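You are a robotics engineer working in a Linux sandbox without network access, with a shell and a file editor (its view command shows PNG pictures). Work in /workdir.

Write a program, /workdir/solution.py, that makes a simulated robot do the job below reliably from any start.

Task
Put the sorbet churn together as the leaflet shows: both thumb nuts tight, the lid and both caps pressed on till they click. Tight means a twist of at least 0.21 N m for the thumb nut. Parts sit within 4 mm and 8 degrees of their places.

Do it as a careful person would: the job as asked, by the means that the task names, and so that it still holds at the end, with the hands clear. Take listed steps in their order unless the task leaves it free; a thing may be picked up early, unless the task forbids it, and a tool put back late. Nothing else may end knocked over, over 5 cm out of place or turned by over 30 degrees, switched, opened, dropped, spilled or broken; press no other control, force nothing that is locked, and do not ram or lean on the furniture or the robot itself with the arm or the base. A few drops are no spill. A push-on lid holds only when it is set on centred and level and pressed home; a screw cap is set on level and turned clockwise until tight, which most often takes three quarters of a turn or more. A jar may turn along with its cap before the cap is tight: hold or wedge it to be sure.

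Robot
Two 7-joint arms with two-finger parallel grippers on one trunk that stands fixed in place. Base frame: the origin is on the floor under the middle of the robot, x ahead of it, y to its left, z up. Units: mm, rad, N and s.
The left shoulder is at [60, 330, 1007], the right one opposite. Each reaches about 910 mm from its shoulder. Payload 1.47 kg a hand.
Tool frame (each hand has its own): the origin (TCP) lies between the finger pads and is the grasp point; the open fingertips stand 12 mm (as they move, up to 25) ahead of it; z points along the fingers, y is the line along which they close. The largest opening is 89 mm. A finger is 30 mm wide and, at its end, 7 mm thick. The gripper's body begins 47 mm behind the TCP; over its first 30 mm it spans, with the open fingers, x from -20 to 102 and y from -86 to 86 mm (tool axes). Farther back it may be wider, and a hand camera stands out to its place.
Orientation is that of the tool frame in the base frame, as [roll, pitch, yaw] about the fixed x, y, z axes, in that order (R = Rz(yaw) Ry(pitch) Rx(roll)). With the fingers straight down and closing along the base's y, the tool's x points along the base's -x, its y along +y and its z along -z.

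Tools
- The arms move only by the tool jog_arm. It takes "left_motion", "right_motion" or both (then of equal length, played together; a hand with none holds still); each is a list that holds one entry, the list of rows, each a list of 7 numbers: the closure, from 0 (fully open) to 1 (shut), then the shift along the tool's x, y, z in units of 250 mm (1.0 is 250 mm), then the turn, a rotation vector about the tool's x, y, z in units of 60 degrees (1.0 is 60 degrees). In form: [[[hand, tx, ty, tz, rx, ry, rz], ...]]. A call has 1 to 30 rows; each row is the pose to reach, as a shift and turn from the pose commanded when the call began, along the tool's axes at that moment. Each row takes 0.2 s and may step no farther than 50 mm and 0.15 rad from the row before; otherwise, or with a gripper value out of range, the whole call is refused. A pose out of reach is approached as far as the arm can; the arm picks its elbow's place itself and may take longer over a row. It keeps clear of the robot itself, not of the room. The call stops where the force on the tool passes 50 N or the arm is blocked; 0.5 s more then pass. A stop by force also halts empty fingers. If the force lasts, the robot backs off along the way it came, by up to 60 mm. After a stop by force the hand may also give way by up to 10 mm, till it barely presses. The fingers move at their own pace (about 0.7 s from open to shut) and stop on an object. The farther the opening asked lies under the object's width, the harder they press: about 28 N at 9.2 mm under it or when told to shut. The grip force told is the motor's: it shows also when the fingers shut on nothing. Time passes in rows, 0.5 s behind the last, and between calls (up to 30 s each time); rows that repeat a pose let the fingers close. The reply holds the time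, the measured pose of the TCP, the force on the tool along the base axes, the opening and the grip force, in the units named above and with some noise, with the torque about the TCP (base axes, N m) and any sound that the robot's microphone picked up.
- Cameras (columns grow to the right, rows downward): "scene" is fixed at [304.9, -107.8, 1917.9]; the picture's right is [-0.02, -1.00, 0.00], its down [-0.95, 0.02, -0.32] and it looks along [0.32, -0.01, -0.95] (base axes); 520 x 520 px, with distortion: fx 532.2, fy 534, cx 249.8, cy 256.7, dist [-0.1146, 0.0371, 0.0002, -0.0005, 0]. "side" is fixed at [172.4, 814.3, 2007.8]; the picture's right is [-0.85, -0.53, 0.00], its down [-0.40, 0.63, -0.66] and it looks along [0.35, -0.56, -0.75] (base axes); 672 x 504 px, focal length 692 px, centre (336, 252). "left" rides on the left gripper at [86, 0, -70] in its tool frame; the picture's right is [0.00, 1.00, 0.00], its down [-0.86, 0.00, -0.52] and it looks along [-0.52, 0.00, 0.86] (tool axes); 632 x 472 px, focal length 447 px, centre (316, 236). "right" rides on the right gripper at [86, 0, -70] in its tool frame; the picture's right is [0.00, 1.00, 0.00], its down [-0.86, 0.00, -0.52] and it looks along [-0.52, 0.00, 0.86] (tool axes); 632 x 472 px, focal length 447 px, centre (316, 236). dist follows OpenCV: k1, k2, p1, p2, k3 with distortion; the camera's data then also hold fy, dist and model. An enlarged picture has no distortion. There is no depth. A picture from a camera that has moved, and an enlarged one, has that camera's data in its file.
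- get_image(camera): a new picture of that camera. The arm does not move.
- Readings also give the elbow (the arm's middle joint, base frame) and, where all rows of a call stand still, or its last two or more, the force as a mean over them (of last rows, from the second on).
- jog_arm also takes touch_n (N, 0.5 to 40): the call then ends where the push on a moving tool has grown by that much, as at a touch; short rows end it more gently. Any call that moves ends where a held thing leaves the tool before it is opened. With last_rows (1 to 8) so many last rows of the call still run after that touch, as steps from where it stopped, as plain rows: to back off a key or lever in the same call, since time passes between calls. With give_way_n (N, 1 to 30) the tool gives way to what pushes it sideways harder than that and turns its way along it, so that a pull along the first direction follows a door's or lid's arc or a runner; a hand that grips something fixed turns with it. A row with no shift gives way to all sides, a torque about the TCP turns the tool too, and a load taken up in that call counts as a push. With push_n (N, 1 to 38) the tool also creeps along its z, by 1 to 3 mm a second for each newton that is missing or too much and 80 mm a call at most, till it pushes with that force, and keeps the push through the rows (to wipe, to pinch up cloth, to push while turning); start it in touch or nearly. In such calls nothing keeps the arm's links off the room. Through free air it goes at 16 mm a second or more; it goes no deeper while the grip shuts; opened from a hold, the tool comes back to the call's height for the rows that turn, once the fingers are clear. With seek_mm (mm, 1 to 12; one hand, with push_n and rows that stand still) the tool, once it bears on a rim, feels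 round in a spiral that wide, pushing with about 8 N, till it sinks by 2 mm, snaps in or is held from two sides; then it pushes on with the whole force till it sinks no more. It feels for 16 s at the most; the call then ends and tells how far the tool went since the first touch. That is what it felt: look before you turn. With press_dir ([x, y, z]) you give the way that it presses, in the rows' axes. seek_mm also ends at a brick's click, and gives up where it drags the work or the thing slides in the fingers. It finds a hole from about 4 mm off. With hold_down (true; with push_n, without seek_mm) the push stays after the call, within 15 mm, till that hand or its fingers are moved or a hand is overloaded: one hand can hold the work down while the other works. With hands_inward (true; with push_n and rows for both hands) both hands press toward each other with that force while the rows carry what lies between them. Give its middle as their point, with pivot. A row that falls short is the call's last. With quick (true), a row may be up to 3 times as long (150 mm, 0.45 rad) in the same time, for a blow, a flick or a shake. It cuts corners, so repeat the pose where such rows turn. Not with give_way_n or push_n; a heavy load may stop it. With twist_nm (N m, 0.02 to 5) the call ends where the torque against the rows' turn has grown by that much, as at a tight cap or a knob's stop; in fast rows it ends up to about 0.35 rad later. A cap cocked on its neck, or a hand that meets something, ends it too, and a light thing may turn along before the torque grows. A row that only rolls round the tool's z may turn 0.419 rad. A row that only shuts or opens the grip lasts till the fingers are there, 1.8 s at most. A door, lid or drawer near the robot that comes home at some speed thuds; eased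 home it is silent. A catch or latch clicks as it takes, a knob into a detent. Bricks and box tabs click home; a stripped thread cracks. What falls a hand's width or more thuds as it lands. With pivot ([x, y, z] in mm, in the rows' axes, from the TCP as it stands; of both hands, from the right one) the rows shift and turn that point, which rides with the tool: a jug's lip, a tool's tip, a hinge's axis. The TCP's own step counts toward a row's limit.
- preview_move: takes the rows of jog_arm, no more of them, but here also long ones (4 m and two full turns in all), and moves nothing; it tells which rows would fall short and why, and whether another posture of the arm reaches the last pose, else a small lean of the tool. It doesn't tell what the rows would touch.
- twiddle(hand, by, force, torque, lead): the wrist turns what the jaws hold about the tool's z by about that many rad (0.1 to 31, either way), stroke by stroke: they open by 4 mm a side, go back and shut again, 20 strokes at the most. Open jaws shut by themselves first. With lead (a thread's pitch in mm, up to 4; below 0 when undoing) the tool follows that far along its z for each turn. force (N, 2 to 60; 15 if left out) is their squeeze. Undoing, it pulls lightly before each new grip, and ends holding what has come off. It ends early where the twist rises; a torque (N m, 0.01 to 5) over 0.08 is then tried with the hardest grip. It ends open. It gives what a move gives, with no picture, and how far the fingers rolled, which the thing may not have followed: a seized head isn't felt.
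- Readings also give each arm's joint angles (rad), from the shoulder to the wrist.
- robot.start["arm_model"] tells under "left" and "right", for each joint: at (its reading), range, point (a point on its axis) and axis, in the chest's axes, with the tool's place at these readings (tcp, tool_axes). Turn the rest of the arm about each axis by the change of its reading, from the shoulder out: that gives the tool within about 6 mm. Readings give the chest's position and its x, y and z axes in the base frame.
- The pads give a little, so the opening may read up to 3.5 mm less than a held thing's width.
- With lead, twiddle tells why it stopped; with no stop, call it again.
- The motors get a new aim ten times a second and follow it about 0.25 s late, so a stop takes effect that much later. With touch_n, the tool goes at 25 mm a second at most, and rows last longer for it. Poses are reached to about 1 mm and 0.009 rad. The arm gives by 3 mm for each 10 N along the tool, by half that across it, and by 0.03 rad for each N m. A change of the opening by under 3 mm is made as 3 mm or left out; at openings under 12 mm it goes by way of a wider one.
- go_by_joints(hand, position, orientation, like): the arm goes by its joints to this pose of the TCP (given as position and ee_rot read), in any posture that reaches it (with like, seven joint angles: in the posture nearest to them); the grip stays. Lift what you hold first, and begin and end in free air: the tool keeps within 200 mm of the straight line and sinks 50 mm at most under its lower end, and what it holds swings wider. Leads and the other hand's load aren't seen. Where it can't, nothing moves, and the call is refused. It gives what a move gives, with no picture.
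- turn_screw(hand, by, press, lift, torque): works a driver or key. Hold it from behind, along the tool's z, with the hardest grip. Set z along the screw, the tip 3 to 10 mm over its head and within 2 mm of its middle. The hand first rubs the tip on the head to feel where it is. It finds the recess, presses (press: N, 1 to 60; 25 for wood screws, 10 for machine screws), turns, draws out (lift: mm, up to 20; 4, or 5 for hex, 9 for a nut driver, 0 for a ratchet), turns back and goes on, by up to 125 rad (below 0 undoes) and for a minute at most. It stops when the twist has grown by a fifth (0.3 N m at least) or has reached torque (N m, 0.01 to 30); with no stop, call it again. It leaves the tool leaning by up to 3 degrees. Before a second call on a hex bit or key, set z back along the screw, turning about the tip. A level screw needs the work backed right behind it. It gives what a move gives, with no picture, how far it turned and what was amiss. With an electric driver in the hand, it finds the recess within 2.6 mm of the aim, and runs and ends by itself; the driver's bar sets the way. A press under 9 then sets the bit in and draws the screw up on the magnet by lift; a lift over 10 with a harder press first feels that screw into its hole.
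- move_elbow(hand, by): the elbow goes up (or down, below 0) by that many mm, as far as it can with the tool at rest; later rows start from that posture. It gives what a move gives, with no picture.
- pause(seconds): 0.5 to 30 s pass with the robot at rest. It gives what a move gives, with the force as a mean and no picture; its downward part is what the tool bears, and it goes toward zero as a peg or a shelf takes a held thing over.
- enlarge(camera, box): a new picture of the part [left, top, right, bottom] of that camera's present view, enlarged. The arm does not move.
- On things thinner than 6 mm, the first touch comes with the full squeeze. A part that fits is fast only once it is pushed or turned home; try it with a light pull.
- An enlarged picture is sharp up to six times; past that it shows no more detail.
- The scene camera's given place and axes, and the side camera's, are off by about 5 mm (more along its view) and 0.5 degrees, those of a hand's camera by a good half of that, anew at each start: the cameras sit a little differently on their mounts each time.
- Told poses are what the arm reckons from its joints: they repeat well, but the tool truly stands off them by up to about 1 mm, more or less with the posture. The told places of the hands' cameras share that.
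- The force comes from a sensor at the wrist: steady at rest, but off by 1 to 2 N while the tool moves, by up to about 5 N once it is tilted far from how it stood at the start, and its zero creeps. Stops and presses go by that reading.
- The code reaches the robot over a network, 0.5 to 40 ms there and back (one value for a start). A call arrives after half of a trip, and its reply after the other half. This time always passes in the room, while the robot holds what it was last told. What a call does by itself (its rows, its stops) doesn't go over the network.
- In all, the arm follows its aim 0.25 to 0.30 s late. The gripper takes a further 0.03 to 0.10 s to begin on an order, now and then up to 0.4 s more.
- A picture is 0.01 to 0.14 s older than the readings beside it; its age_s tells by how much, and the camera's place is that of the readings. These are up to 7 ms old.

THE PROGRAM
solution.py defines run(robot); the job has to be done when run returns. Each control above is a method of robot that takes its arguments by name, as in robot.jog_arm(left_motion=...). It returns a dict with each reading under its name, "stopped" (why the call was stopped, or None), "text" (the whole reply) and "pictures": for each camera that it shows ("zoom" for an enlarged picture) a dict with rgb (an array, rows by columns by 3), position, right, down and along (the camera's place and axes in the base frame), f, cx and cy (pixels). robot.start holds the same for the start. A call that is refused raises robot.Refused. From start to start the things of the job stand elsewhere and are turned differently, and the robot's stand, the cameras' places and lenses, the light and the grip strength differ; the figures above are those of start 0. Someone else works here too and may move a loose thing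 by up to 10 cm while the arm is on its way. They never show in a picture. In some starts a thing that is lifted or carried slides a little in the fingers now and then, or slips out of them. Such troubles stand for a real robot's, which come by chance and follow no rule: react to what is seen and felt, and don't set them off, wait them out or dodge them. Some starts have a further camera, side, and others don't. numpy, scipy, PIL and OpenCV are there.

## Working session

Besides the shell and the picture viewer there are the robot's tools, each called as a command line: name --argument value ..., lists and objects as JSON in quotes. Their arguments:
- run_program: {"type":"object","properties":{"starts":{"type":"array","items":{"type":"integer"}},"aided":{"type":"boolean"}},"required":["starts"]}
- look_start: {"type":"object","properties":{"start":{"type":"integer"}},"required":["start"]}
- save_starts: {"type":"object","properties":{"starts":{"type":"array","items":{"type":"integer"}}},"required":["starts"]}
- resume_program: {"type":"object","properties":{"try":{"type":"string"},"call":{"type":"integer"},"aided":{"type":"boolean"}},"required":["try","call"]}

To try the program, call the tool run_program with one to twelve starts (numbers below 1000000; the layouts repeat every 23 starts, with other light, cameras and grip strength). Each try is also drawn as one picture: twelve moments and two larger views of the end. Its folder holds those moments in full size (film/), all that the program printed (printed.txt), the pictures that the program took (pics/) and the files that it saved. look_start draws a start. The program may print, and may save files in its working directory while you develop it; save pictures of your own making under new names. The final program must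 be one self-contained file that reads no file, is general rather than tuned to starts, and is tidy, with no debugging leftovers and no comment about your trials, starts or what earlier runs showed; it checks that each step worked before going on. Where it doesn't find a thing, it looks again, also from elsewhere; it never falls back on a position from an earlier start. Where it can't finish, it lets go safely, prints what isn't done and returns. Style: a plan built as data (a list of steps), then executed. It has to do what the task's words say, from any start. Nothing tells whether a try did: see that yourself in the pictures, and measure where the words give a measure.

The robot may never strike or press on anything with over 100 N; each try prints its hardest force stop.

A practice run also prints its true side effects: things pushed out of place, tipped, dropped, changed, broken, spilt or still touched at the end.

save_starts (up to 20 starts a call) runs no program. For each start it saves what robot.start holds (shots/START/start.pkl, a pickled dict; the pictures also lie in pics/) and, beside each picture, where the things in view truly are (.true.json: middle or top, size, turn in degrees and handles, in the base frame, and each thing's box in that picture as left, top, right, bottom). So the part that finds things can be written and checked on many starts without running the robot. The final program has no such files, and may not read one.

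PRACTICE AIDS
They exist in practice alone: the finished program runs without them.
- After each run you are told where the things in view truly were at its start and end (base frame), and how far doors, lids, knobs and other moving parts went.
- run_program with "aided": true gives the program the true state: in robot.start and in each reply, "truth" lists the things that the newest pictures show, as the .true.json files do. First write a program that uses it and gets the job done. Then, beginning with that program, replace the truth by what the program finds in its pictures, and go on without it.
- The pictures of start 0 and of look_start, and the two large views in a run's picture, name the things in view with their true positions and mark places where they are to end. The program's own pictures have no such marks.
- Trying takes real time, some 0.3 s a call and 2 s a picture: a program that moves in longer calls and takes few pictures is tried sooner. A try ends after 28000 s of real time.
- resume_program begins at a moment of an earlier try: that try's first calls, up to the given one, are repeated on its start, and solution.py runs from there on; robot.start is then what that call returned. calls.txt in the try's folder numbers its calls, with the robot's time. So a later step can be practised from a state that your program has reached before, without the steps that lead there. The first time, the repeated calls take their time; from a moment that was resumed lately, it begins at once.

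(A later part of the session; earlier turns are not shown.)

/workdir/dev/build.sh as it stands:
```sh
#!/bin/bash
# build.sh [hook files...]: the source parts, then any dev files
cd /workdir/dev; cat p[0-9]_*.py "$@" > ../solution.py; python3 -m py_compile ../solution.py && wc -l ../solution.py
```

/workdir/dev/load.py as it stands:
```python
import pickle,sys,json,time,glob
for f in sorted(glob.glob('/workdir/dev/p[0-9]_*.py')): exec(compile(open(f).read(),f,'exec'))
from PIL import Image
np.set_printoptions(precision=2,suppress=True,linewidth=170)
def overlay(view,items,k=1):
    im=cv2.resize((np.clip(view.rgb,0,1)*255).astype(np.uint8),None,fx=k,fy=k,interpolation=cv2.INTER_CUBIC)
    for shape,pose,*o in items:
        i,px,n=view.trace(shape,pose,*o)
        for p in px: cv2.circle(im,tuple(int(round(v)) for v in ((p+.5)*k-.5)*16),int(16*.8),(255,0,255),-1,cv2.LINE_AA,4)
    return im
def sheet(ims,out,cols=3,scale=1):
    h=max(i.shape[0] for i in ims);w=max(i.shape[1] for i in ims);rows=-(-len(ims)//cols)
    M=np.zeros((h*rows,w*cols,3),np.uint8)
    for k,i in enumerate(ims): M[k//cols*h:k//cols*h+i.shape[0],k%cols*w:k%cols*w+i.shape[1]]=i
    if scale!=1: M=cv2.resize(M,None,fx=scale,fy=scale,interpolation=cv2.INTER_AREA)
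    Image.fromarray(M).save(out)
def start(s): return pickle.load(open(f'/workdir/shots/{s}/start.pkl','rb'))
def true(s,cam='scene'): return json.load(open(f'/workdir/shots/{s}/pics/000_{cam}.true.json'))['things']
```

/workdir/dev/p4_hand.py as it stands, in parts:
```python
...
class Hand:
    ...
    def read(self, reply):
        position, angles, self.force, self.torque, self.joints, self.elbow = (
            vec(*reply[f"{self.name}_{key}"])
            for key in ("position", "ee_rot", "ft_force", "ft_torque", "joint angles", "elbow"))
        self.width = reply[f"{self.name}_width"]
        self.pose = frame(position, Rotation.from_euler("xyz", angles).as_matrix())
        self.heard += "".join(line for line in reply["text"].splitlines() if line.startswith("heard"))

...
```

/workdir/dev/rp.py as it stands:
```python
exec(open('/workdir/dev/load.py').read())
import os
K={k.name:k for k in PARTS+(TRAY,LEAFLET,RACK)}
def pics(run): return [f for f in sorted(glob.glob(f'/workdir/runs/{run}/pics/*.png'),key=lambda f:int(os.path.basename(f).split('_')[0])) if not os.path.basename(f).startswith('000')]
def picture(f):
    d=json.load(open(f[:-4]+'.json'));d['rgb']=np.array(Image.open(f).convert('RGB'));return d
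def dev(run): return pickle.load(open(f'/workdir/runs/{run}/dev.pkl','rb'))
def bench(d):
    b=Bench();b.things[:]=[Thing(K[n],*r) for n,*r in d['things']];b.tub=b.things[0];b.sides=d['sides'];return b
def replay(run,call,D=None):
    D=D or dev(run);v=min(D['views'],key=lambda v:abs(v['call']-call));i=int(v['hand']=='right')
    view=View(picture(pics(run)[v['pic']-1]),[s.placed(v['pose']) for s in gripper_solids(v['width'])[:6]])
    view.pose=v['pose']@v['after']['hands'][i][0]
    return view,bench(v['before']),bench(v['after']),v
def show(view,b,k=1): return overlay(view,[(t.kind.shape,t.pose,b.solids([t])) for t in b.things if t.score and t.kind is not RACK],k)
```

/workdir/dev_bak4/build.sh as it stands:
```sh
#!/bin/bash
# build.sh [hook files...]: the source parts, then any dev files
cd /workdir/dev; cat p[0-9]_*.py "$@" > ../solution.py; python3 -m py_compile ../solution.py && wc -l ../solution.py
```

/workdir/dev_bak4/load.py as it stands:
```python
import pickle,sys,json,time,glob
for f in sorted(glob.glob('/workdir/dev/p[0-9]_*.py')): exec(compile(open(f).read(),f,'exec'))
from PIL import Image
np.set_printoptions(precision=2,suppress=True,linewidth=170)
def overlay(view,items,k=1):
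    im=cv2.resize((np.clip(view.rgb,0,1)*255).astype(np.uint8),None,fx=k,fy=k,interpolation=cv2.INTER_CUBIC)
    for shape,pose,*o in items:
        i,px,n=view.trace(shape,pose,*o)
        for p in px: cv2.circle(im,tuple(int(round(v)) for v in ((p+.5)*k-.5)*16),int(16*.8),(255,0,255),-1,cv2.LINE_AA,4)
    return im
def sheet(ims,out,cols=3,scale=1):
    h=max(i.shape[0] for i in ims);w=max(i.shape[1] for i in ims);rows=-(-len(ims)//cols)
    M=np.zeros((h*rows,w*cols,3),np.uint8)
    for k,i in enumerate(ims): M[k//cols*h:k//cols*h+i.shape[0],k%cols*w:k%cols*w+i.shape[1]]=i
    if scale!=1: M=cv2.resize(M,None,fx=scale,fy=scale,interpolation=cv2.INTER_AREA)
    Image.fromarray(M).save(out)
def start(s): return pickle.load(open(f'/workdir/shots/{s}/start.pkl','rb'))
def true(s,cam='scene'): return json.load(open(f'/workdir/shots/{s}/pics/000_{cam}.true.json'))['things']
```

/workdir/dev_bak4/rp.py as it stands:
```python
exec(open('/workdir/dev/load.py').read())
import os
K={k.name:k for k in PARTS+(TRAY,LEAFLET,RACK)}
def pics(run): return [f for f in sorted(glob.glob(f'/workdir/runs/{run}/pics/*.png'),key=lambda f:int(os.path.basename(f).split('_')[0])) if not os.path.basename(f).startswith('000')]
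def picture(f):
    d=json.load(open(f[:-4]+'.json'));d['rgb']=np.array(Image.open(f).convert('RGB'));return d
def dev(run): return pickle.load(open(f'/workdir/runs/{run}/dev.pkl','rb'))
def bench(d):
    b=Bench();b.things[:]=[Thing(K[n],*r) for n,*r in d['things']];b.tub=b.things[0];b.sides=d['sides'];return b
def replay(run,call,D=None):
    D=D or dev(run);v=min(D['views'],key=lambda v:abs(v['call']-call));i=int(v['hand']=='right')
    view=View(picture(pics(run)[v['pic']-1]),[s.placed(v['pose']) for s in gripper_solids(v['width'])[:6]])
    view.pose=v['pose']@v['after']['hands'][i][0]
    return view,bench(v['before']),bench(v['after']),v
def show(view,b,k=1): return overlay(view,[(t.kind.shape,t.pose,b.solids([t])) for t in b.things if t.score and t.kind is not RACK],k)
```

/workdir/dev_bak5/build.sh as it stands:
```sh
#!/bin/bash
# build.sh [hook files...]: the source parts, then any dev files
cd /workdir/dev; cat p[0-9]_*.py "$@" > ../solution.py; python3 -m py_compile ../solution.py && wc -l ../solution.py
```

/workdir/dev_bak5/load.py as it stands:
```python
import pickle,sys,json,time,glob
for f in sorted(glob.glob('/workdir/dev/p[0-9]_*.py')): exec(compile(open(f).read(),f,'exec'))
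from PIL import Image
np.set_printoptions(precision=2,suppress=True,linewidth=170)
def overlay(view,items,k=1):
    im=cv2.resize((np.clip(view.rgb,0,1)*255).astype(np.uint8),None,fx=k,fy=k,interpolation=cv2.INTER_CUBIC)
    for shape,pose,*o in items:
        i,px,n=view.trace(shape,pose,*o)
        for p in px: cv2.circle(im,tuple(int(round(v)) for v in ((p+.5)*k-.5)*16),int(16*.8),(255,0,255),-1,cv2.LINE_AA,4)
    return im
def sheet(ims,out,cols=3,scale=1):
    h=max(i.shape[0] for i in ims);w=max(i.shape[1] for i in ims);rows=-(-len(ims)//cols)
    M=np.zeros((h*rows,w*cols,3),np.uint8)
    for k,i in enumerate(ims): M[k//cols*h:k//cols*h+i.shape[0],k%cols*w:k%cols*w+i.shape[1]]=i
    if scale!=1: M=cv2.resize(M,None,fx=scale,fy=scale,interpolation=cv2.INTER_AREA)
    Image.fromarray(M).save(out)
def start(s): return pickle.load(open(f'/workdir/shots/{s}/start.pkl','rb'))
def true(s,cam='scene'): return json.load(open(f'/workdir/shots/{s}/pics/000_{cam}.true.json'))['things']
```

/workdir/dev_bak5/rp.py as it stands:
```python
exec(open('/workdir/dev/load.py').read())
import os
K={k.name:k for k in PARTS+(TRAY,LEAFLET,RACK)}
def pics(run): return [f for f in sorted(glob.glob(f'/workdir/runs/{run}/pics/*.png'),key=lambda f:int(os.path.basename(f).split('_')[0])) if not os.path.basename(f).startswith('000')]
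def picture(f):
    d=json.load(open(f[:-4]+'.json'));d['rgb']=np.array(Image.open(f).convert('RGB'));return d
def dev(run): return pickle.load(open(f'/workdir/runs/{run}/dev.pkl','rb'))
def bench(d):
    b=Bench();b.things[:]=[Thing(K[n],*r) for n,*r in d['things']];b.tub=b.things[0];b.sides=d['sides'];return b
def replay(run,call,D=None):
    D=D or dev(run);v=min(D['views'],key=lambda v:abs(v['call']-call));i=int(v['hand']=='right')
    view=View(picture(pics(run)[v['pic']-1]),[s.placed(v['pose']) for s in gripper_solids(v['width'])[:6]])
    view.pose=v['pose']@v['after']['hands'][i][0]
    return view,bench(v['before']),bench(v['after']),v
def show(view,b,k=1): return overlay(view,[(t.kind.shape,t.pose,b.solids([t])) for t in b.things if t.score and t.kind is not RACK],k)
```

run_program --starts '[49,46,51,57]' --aided true

```text
start 49: the program ran to its end; ended at 729 s after 399 calls; force stops 0; side effects: none; picture: runs/023_start49/film.png
truly, at the start (base frame, mm): churn tub middle [669.0, 61.0, 818.0], turned -178.0 degrees; steel canister middle [720.0, -347.0, 794.0], turned -84.0 degrees; freezer pack middle [590.0, -200.0, 790.0], turned 6.0 degrees; freezer pack middle [595.0, -249.0, 790.0], turned 6.0 degrees; freezer pack middle [600.0, -299.0, 790.0], turned 6.0 degrees; freezer pack middle [605.0, -349.0, 790.0], turned 6.0 degrees; churn paddle middle [708.0, -223.0, 821.0], turned -84.0 degrees; cross bar middle [770.0, 310.0, 750.0], turned -90.0 degrees; crank middle [593.0, 426.0, 772.0], turned 99.0 degrees; wooden grip middle [677.0, 266.0, 762.0], turned 28.0 degrees; canister lid middle [680.0, 410.0, 755.0], turned -90.0 degrees; thumb nut middle [852.0, 292.0, 747.0], turned 82.0 degrees; thumb nut middle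 [611.0, 279.0, 751.0], turned 70.0 degrees; red hub cap middle [710.0, 202.0, 751.0], turned -90.0 degrees; green grip cap middle [648.0, 215.0, 751.0], turned -90.0 degrees; baking tray middle [665.0, -293.0, 753.0], turned -84.0 degrees
truly, at the end (base frame, mm): churn tub middle [669.0, 30.0, 818.0], turned -103.0 degrees; steel canister middle [669.0, 30.0, 804.0], turned 22.0 degrees; freezer pack middle [590.0, -200.0, 790.0], turned 6.0 degrees; freezer pack middle [595.0, -249.0, 790.0], turned 6.0 degrees; freezer pack middle [600.0, -299.0, 790.0], turned 6.0 degrees; freezer pack middle [605.0, -349.0, 790.0], turned 6.0 degrees; churn paddle middle [668.0, 30.0, 835.0], turned -98.0 degrees; cross bar middle [669.0, 30.0, 878.0], turned -103.0 degrees; crank middle [664.0, 5.0, 913.0], turned -99.0 degrees; wooden grip middle [659.0, -22.0, 912.0], turned -77.0 degrees; canister lid middle [669.0, 30.0, 859.0], turned -118.0 degrees; thumb nut middle [852.0, 292.0, 747.0], turned 82.0 degrees; thumb nut middle [611.0, 279.0, 751.0], turned 70.0 degrees; red hub cap middle [668.0, 30.0, 910.0], turned -61.0 degrees; green grip cap middle [659.0, -23.0, 939.0], turned 172.0 degrees
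The churn is put together.

start 46: the program ran to its end; ended at 728 s after 390 calls; force stops 0; side effects: churn bridge was dropped, not set down; churn pack3 was dropped, not set down; churn can was dropped, not set down; churn pack0 was dropped, not set down; picture: runs/023_start46/film.png
truly, at the start (base frame, mm): churn tub middle [627.0, -128.0, 818.0], turned -148.0 degrees; steel canister middle [749.0, -482.0, 794.0], turned -94.0 degrees; freezer pack middle [645.0, -314.0, 790.0], turned -4.0 degrees; freezer pack middle [642.0, -364.0, 790.0], turned -4.0 degrees; freezer pack middle [639.0, -414.0, 790.0], turned -4.0 degrees; freezer pack middle [635.0, -464.0, 790.0], turned -4.0 degrees; churn paddle middle [758.0, -357.0, 821.0], turned -94.0 degrees; cross bar middle [770.0, 160.0, 750.0], turned -90.0 degrees; crank middle [598.0, 121.0, 772.0], turned -115.0 degrees; wooden grip middle [678.0, 125.0, 762.0], turned 126.0 degrees; canister lid middle [657.0, 259.0, 755.0], turned 63.0 degrees; thumb nut middle [710.0, 170.0, 751.0], turned -90.0 degrees; thumb nut middle [852.0, 209.0, 747.0], turned -135.0 degrees; red hub cap middle [710.0, 52.0, 751.0], turned -90.0 degrees; green grip cap middle [648.0, 65.0, 751.0], turned -90.0 degrees
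truly, at the end (base frame, mm): churn tub middle [627.0, -128.0, 818.0], turned -148.0 degrees; steel canister middle [735.0, -455.0, 794.0], turned -90.0 degrees; freezer pack middle [631.0, -264.0, 762.0], turned -6.0 degrees; freezer pack middle [642.0, -364.0, 790.0], turned -4.0 degrees; freezer pack middle [639.0, -409.0, 790.0], turned -4.0 degrees; freezer pack middle [645.0, -443.0, 812.0], turned -27.0 degrees; churn paddle middle [715.0, -306.0, 825.0], turned -65.0 degrees; cross bar middle [716.0, 57.0, 756.0], turned -73.0 degrees; crank middle [629.0, 183.0, 756.0], turned 44.0 degrees; wooden grip middle [667.0, 76.0, 762.0], turned 131.0 degrees; canister lid middle [660.0, 118.0, 764.0], turned 139.0 degrees; thumb nut middle [676.0, 52.0, 751.0], turned -146.0 degrees; thumb nut middle [907.0, -264.0, 747.0], turned -161.0 degrees; red hub cap middle [557.0, -42.0, 747.0], turned 23.0 degrees; green grip cap middle [647.0, 64.0, 751.0], turned -91.0 degrees
The churn is put together.

start 51: the program ran to its end; ended at 681 s after 375 calls; force stops 0; side effects: churn can was dropped, not set down; churn bridge was dropped, not set down; churn pack2 was dropped, not set down; churn pack3 was dropped, not set down; picture: runs/023_start51/film.png
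truly, at the start (base frame, mm): churn tub middle [678.0, -17.0, 818.0], turned -71.0 degrees; steel canister middle [786.0, -382.0, 794.0], turned -78.0 degrees; freezer pack middle [639.0, -250.0, 790.0], turned 12.0 degrees; freezer pack middle [650.0, -299.0, 790.0], turned 12.0 degrees; freezer pack middle [660.0, -348.0, 790.0], turned 12.0 degrees; freezer pack middle [671.0, -397.0, 790.0], turned 12.0 degrees; churn paddle middle [759.0, -260.0, 821.0], turned -78.0 degrees; cross bar middle [770.0, 260.0, 750.0], turned -90.0 degrees; crank middle [595.0, 349.0, 772.0], turned 117.0 degrees; wooden grip middle [751.0, 392.0, 762.0], turned 106.0 degrees; canister lid middle [680.0, 360.0, 755.0], turned -90.0 degrees; thumb nut middle [684.0, 248.0, 751.0], turned 165.0 degrees; thumb nut middle [846.0, 249.0, 747.0], turned -85.0 degrees; red hub cap middle [710.0, 152.0, 751.0], turned -90.0 degrees; green grip cap middle [648.0, 165.0, 751.0], turned -90.0 degrees
truly, at the end (base frame, mm): churn tub middle [678.0, -17.0, 818.0], turned -71.0 degrees; steel canister middle [780.0, -423.0, 784.0], turned 66.0 degrees; freezer pack middle [639.0, -250.0, 790.0], turned 12.0 degrees; freezer pack middle [650.0, -299.0, 790.0], turned 12.0 degrees; freezer pack middle [715.0, -261.0, 761.0], turned -8.0 degrees; freezer pack middle [739.0, -208.0, 755.0], turned 116.0 degrees; churn paddle middle [851.0, -178.0, 761.0], turned -39.0 degrees; cross bar middle [697.0, 106.0, 760.0], turned -32.0 degrees; crank middle [619.0, 88.0, 768.0], turned 51.0 degrees; wooden grip middle [714.0, 173.0, 754.0], turned -7.0 degrees; canister lid middle [678.0, 274.0, 762.0], turned -100.0 degrees; thumb nut middle [684.0, 256.0, 751.0], turned 92.0 degrees; thumb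 nut middle [780.0, -83.0, 753.0], turned 117.0 degrees; red hub cap middle [707.0, 75.0, 747.0], turned -125.0 degrees; green grip cap middle [670.0, 99.0, 747.0], turned -96.0 degrees
The churn is put together.

start 57: the program ran to its end; ended at 715 s after 383 calls; force stops 0; side effects: churn crank on the floor; churn pack2 was dropped, not set down; churn bridge was dropped, not set down; churn pack3 was dropped, not set down; churn can was dropped, not set down; picture: runs/023_start57/film.png
truly, at the start (base frame, mm): churn tub middle [595.0, -118.0, 818.0], turned -98.0 degrees; steel canister middle [820.0, -474.0, 794.0], turned -65.0 degrees; freezer pack middle [648.0, -378.0, 790.0], turned 25.0 degrees; freezer pack middle [669.0, -423.0, 790.0], turned 25.0 degrees; freezer pack middle [690.0, -469.0, 790.0], turned 25.0 degrees; freezer pack middle [711.0, -514.0, 790.0], turned 25.0 degrees; churn paddle middle [767.0, -361.0, 821.0], turned -65.0 degrees; cross bar middle [770.0, 160.0, 750.0], turned -90.0 degrees; crank middle [611.0, 138.0, 772.0], turned 86.0 degrees; wooden grip middle [671.0, 181.0, 762.0], turned -175.0 degrees; canister lid middle [680.0, 260.0, 755.0], turned -90.0 degrees; thumb nut middle [832.0, 143.0, 747.0], turned -40.0 degrees; thumb nut middle [588.0, 210.0, 751.0], turned -11.0 degrees; red hub cap middle [710.0, 52.0, 751.0], turned -90.0 degrees; green grip cap middle [648.0, 65.0, 751.0], turned -90.0 degrees
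truly, at the end (base frame, mm): churn tub middle [595.0, -118.0, 818.0], turned -98.0 degrees; steel canister middle [938.0, -312.0, 779.0], turned 176.0 degrees; freezer pack middle [648.0, -378.0, 790.0], turned 25.0 degrees; freezer pack middle [668.0, -418.0, 790.0], turned 25.0 degrees; freezer pack middle [594.0, -328.0, 755.0], turned 163.0 degrees; freezer pack middle [752.0, -291.0, 757.0], turned 140.0 degrees; churn paddle middle [1003.0, -385.0, 760.0], turned 178.0 degrees; cross bar middle [679.0, -3.0, 766.0], turned -48.0 degrees; crank middle [465.0, 217.0, 12.0], turned 66.0 degrees; wooden grip middle [658.0, 149.0, 754.0], turned 176.0 degrees; canister lid middle [630.0, 51.0, 759.0], turned -127.0 degrees; thumb nut middle [704.0, 6.0, 747.0], turned -79.0 degrees; thumb nut middle [695.0, 356.0, 747.0], turned 28.0 degrees; red hub cap middle [656.0, -55.0, 747.0], turned -29.0 degrees; green grip cap middle [615.0, -34.0, 747.0], turned 4.0 degrees
The churn is put together.
```

```bash
cd /workdir/runs; ls 021_start25; grep -h "DROPPED" 023_start{46,51,57}/log.txt | cut -c10-200 | sed 's/array//g; s/DROPPED//' ; awk '/DRAW THE/{p=1} /PADDLE INTO/{p=0} /CRANK ALONG/{p=1} p' 023_start49/log.txt | grep -v "move_elbow\|in grip" | cut -c1-150; cd ../dev; cat > t.py <<'EOF'
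exec(open('/workdir/dev/rp.py').read())
ims=[]
for r in (46,51,57):
    P=[p for p in pics(f'023_start{r}') if 'scene' in p][-1];im=np.array(Image.open(P).convert('RGB'))[110:370,40:480]
    ims.append(cv2.resize(im,None,fx=2,fy=2,interpolation=cv2.INTER_CUBIC))
sheet(ims,'/tmp/a.png',2,.85)
EOF
python3 t.py
```

```text
calls.txt
dev.pkl
film
film.png
log.txt
pics
printed.txt
solution.py
  [('green grip cap', ([647.,  64., 751.]), 0)]
0  [('red hub cap', ([557., -42., 747.]), 0)]
4  [('thumb nut', ([676.,  52., 751.]), 0), ('thumb nut', ([852., 209., 747.]), 0)]
8  [('thumb nut', ([676.,  52., 751.]), 0), ('thumb nut', ([ 907., -264.,  747.]), 0)]
2  [('wooden grip', ([668.,  87., 762.]), 0)]
9  [('crank', ([630., 180., 756.]), 90)]
3  [('canister lid', ([644., 123., 786.]), 9)]
7  [('cross bar', ([716.,  57., 756.]), 3)]
1  [('freezer pack', ([ 645., -314.,  790.]), 0), ('freezer pack', ([ 642., -364.,  790.]), 0), ('freezer pack', ([ 639., -409.,  790.]), 9), ('freezer pack', ([ 64
4  [('freezer pack', ([ 631., -264.,  762.]), 69), ('freezer pack', ([ 642., -364.,  790.]), 0), ('freezer pack', ([ 639., -409.,  790.]), 9), ('freezer pack', ([ 6
7  [('churn paddle', ([ 715., -306.,  825.]), 8)]
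1  [('steel canister', ([ 735., -455.,  794.]), 0)]
  [('green grip cap', ([659., 105., 747.]), 0)]
  [('red hub cap', ([699.,  83., 747.]), 0)]
1  [('thumb nut', ([684., 257., 751.]), 180), ('thumb nut', ([846., 249., 747.]), 0)]
5  [('thumb nut', ([684., 257., 751.]), 180), ('thumb nut', ([780., -83., 753.]), 90)]
9  [('wooden grip', ([714., 173., 754.]), 90)]
3  [('crank', ([655.,  68., 756.]), 90)]
7  [('canister lid', ([678., 274., 762.]), 12)]
1  [('cross bar', ([697., 106., 760.]), 6)]
5  [('freezer pack', ([ 639., -250.,  790.]), 0), ('freezer pack', ([ 650., -299.,  790.]), 0), ('freezer pack', ([ 660., -348.,  790.]), 0), ('freezer pack', ([ 73
9  [('freezer pack', ([ 639., -250.,  790.]), 0), ('freezer pack', ([ 650., -299.,  790.]), 0), ('freezer pack', ([ 725., -257.,  762.]), 84), ('freezer pack', ([ 7
2  [('churn paddle', ([ 851., -178.,  761.]), 104)]
6  [('steel canister', ([ 780., -423.,  784.]), 90)]
  [('green grip cap', ([631.,   5., 747.]), 0)]
  [('red hub cap', ([646., -37., 747.]), 0)]
7  [('thumb nut', ([832., 143., 747.]), 0), ('thumb nut', ([695., 356., 747.]), 180)]
1  [('thumb nut', ([696.,  -2., 747.]), 0), ('thumb nut', ([695., 356., 747.]), 180)]
5  [('wooden grip', ([648.,  90., 762.]), 0)]
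9  [('crank', ([465., 217.,  12.]), 90)]
3  [('canister lid', ([629.,  50., 759.]), 8)]
7  [('cross bar', ([679.,  -3., 766.]), 11)]
0  [('freezer pack', ([ 648., -378.,  790.]), 0), ('freezer pack', ([ 669., -423.,  790.]), 0), ('freezer pack', ([ 690., -469.,  790.]), 0), ('freezer pack', ([ 75
3  [('freezer pack', ([ 648., -378.,  790.]), 0), ('freezer pack', ([ 669., -423.,  790.]), 0), ('freezer pack', ([ 594., -328.,  755.]), 82), ('freezer pack', ([ 7
1  [('churn paddle', ([ 869., -407.,  761.]), 104)]
5  [('steel canister', ([ 938., -312.,  779.]), 90)]
  190 #77 DRAW THE TUB WITHIN REACH (real 418s cpu 137)
  190 #77    spot 2.0s [668.7  61.7 740.5] h2 t0 -> ('[664.7  33.7 740.5] h80 t0', np.float64(0.1))
  190 #77    plan 0.7s right [580.8  58.7 881.1] h32 t18 open36 at[-88.   0.] margin140 berth10.0 score0.91 err[-0.3  0.7  0.5] yaw-0.1
  199 #83    plan 0.7s right [580.4  58.2 881. ] h32 t18 open36 at[-88.   0.] margin141 berth10.0 score0.94 err[-0.7  0.4  0.4] yaw0.1
  206 #87    plan 0.7s right [580.4  58.5 881. ] h32 t18 open36 at[-88.   0.] margin141 berth10.0 score0.93 err[-0.6  0.8  0.3] yaw0.1
  215 #94    grabbed w 21.6 f [-0.8 -0.1  0. ] 0
  233 #103       refit tub 0.00 by [0. 0. 0. 0. 0. 0.] err[-14.6   3.1   0. ] yaw9.9
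  233 #103    spot 1.1s [679.1  31.3 740. ] h71 t-0 -> ('[662.1  29.3 740. ] h80 t-0', np.float64(0.0))
  233 #103    plan 1.2s right [649.7 -51.7 880.7] h41 t18 open36 at[-88.   0.] margin136 berth10.0 score0.83 err[-0.9  0.3  0. ] yaw0.5
  246 #110    plan 1.1s right [649.3 -51.6 880.7] h41 t18 open36 at[-88.   0.] margin136 berth10.0 score0.81 err[-1.3  0.3  0. ] yaw0.5
  254 #114    plan 0.7s right [649.7 -51.7 880.7] h41 t18 open36 at[-88.   0.] margin136 berth10.0 score0.82 err[-1.   0.3  0.1] yaw0.6
  263 #121    grabbed w 21.6 f [ 1.  -1.3  0.2] 0
  277 #130       refit tub 0.00 by [0. 0. 0. 0. 0. 0.] err[-6.6  1.5  0. ] yaw2.9
  683 #377 CRANK ALONG THE BAR (real 1105s cpu 206)
  689 #382       refit crank 0.94 by [-0.5  0.5  0.   0.5  0.5 -0.3] err[-0.4 -0.3  0.6] yaw-1.1 T2
  721 #398       refit tub 0.00 by [0. 0. 0. 0. 0. 0.] err[-0.9 -0.2  0. ] yaw-0.8
  721 #398       refit crank 0.89 by [-0.1 -0.4  0.   0.2 -0.6  1.1] err[-0.2 -0.3  0.4] yaw-3.4 T2
  721 #398 HANDS CLEAR (real 1157s cpu 216)
  729 #399 END (real 1163s cpu 216)
```

View /tmp/a.png

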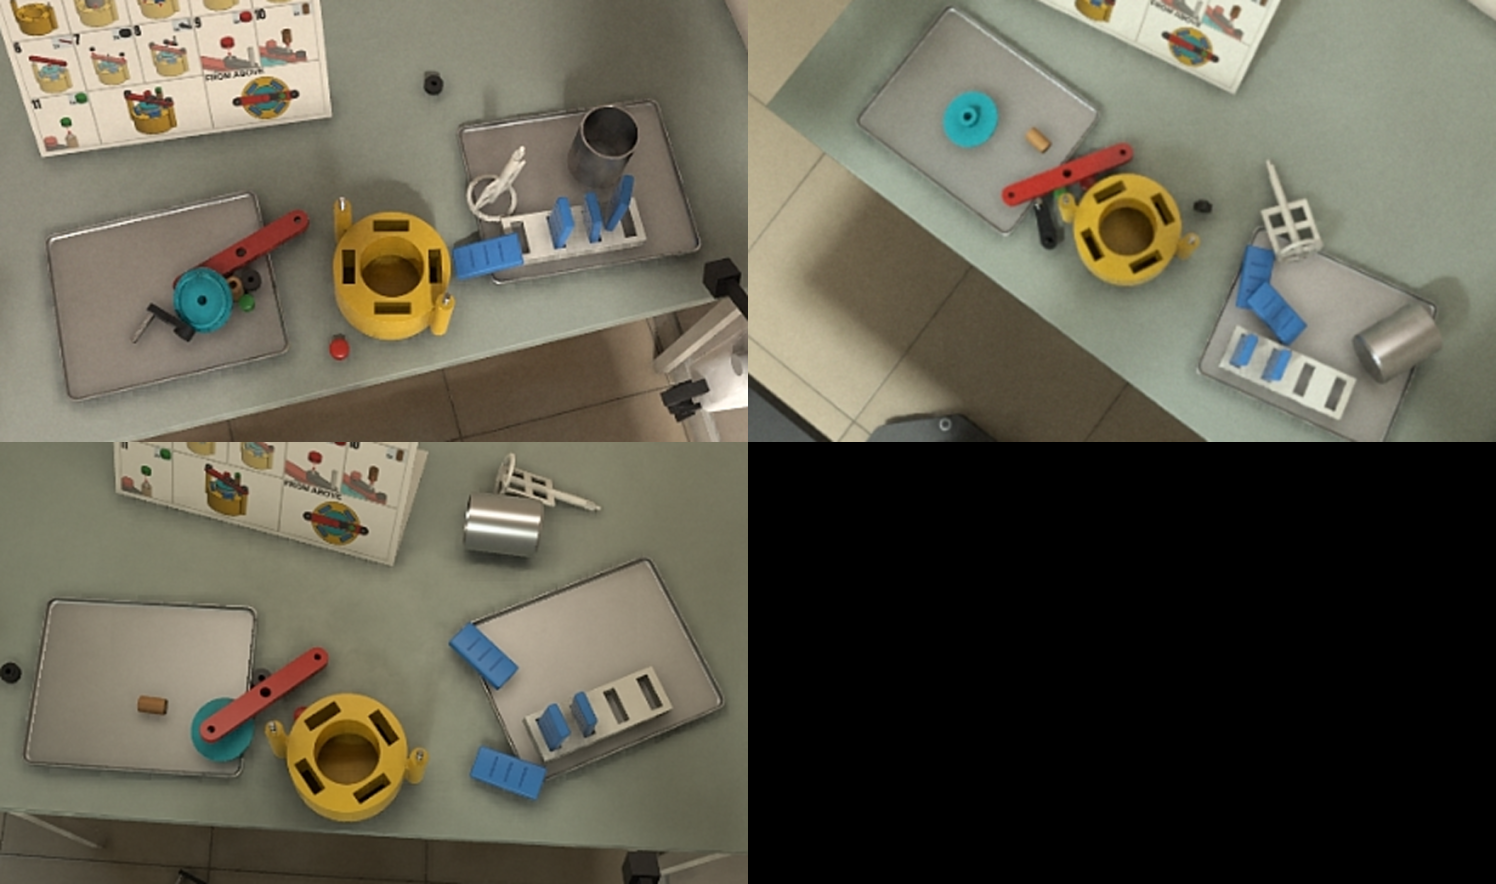

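```bash
cd /workdir/dev
./build.sh hooks.py
```

```text
2135 ../solution.py
```

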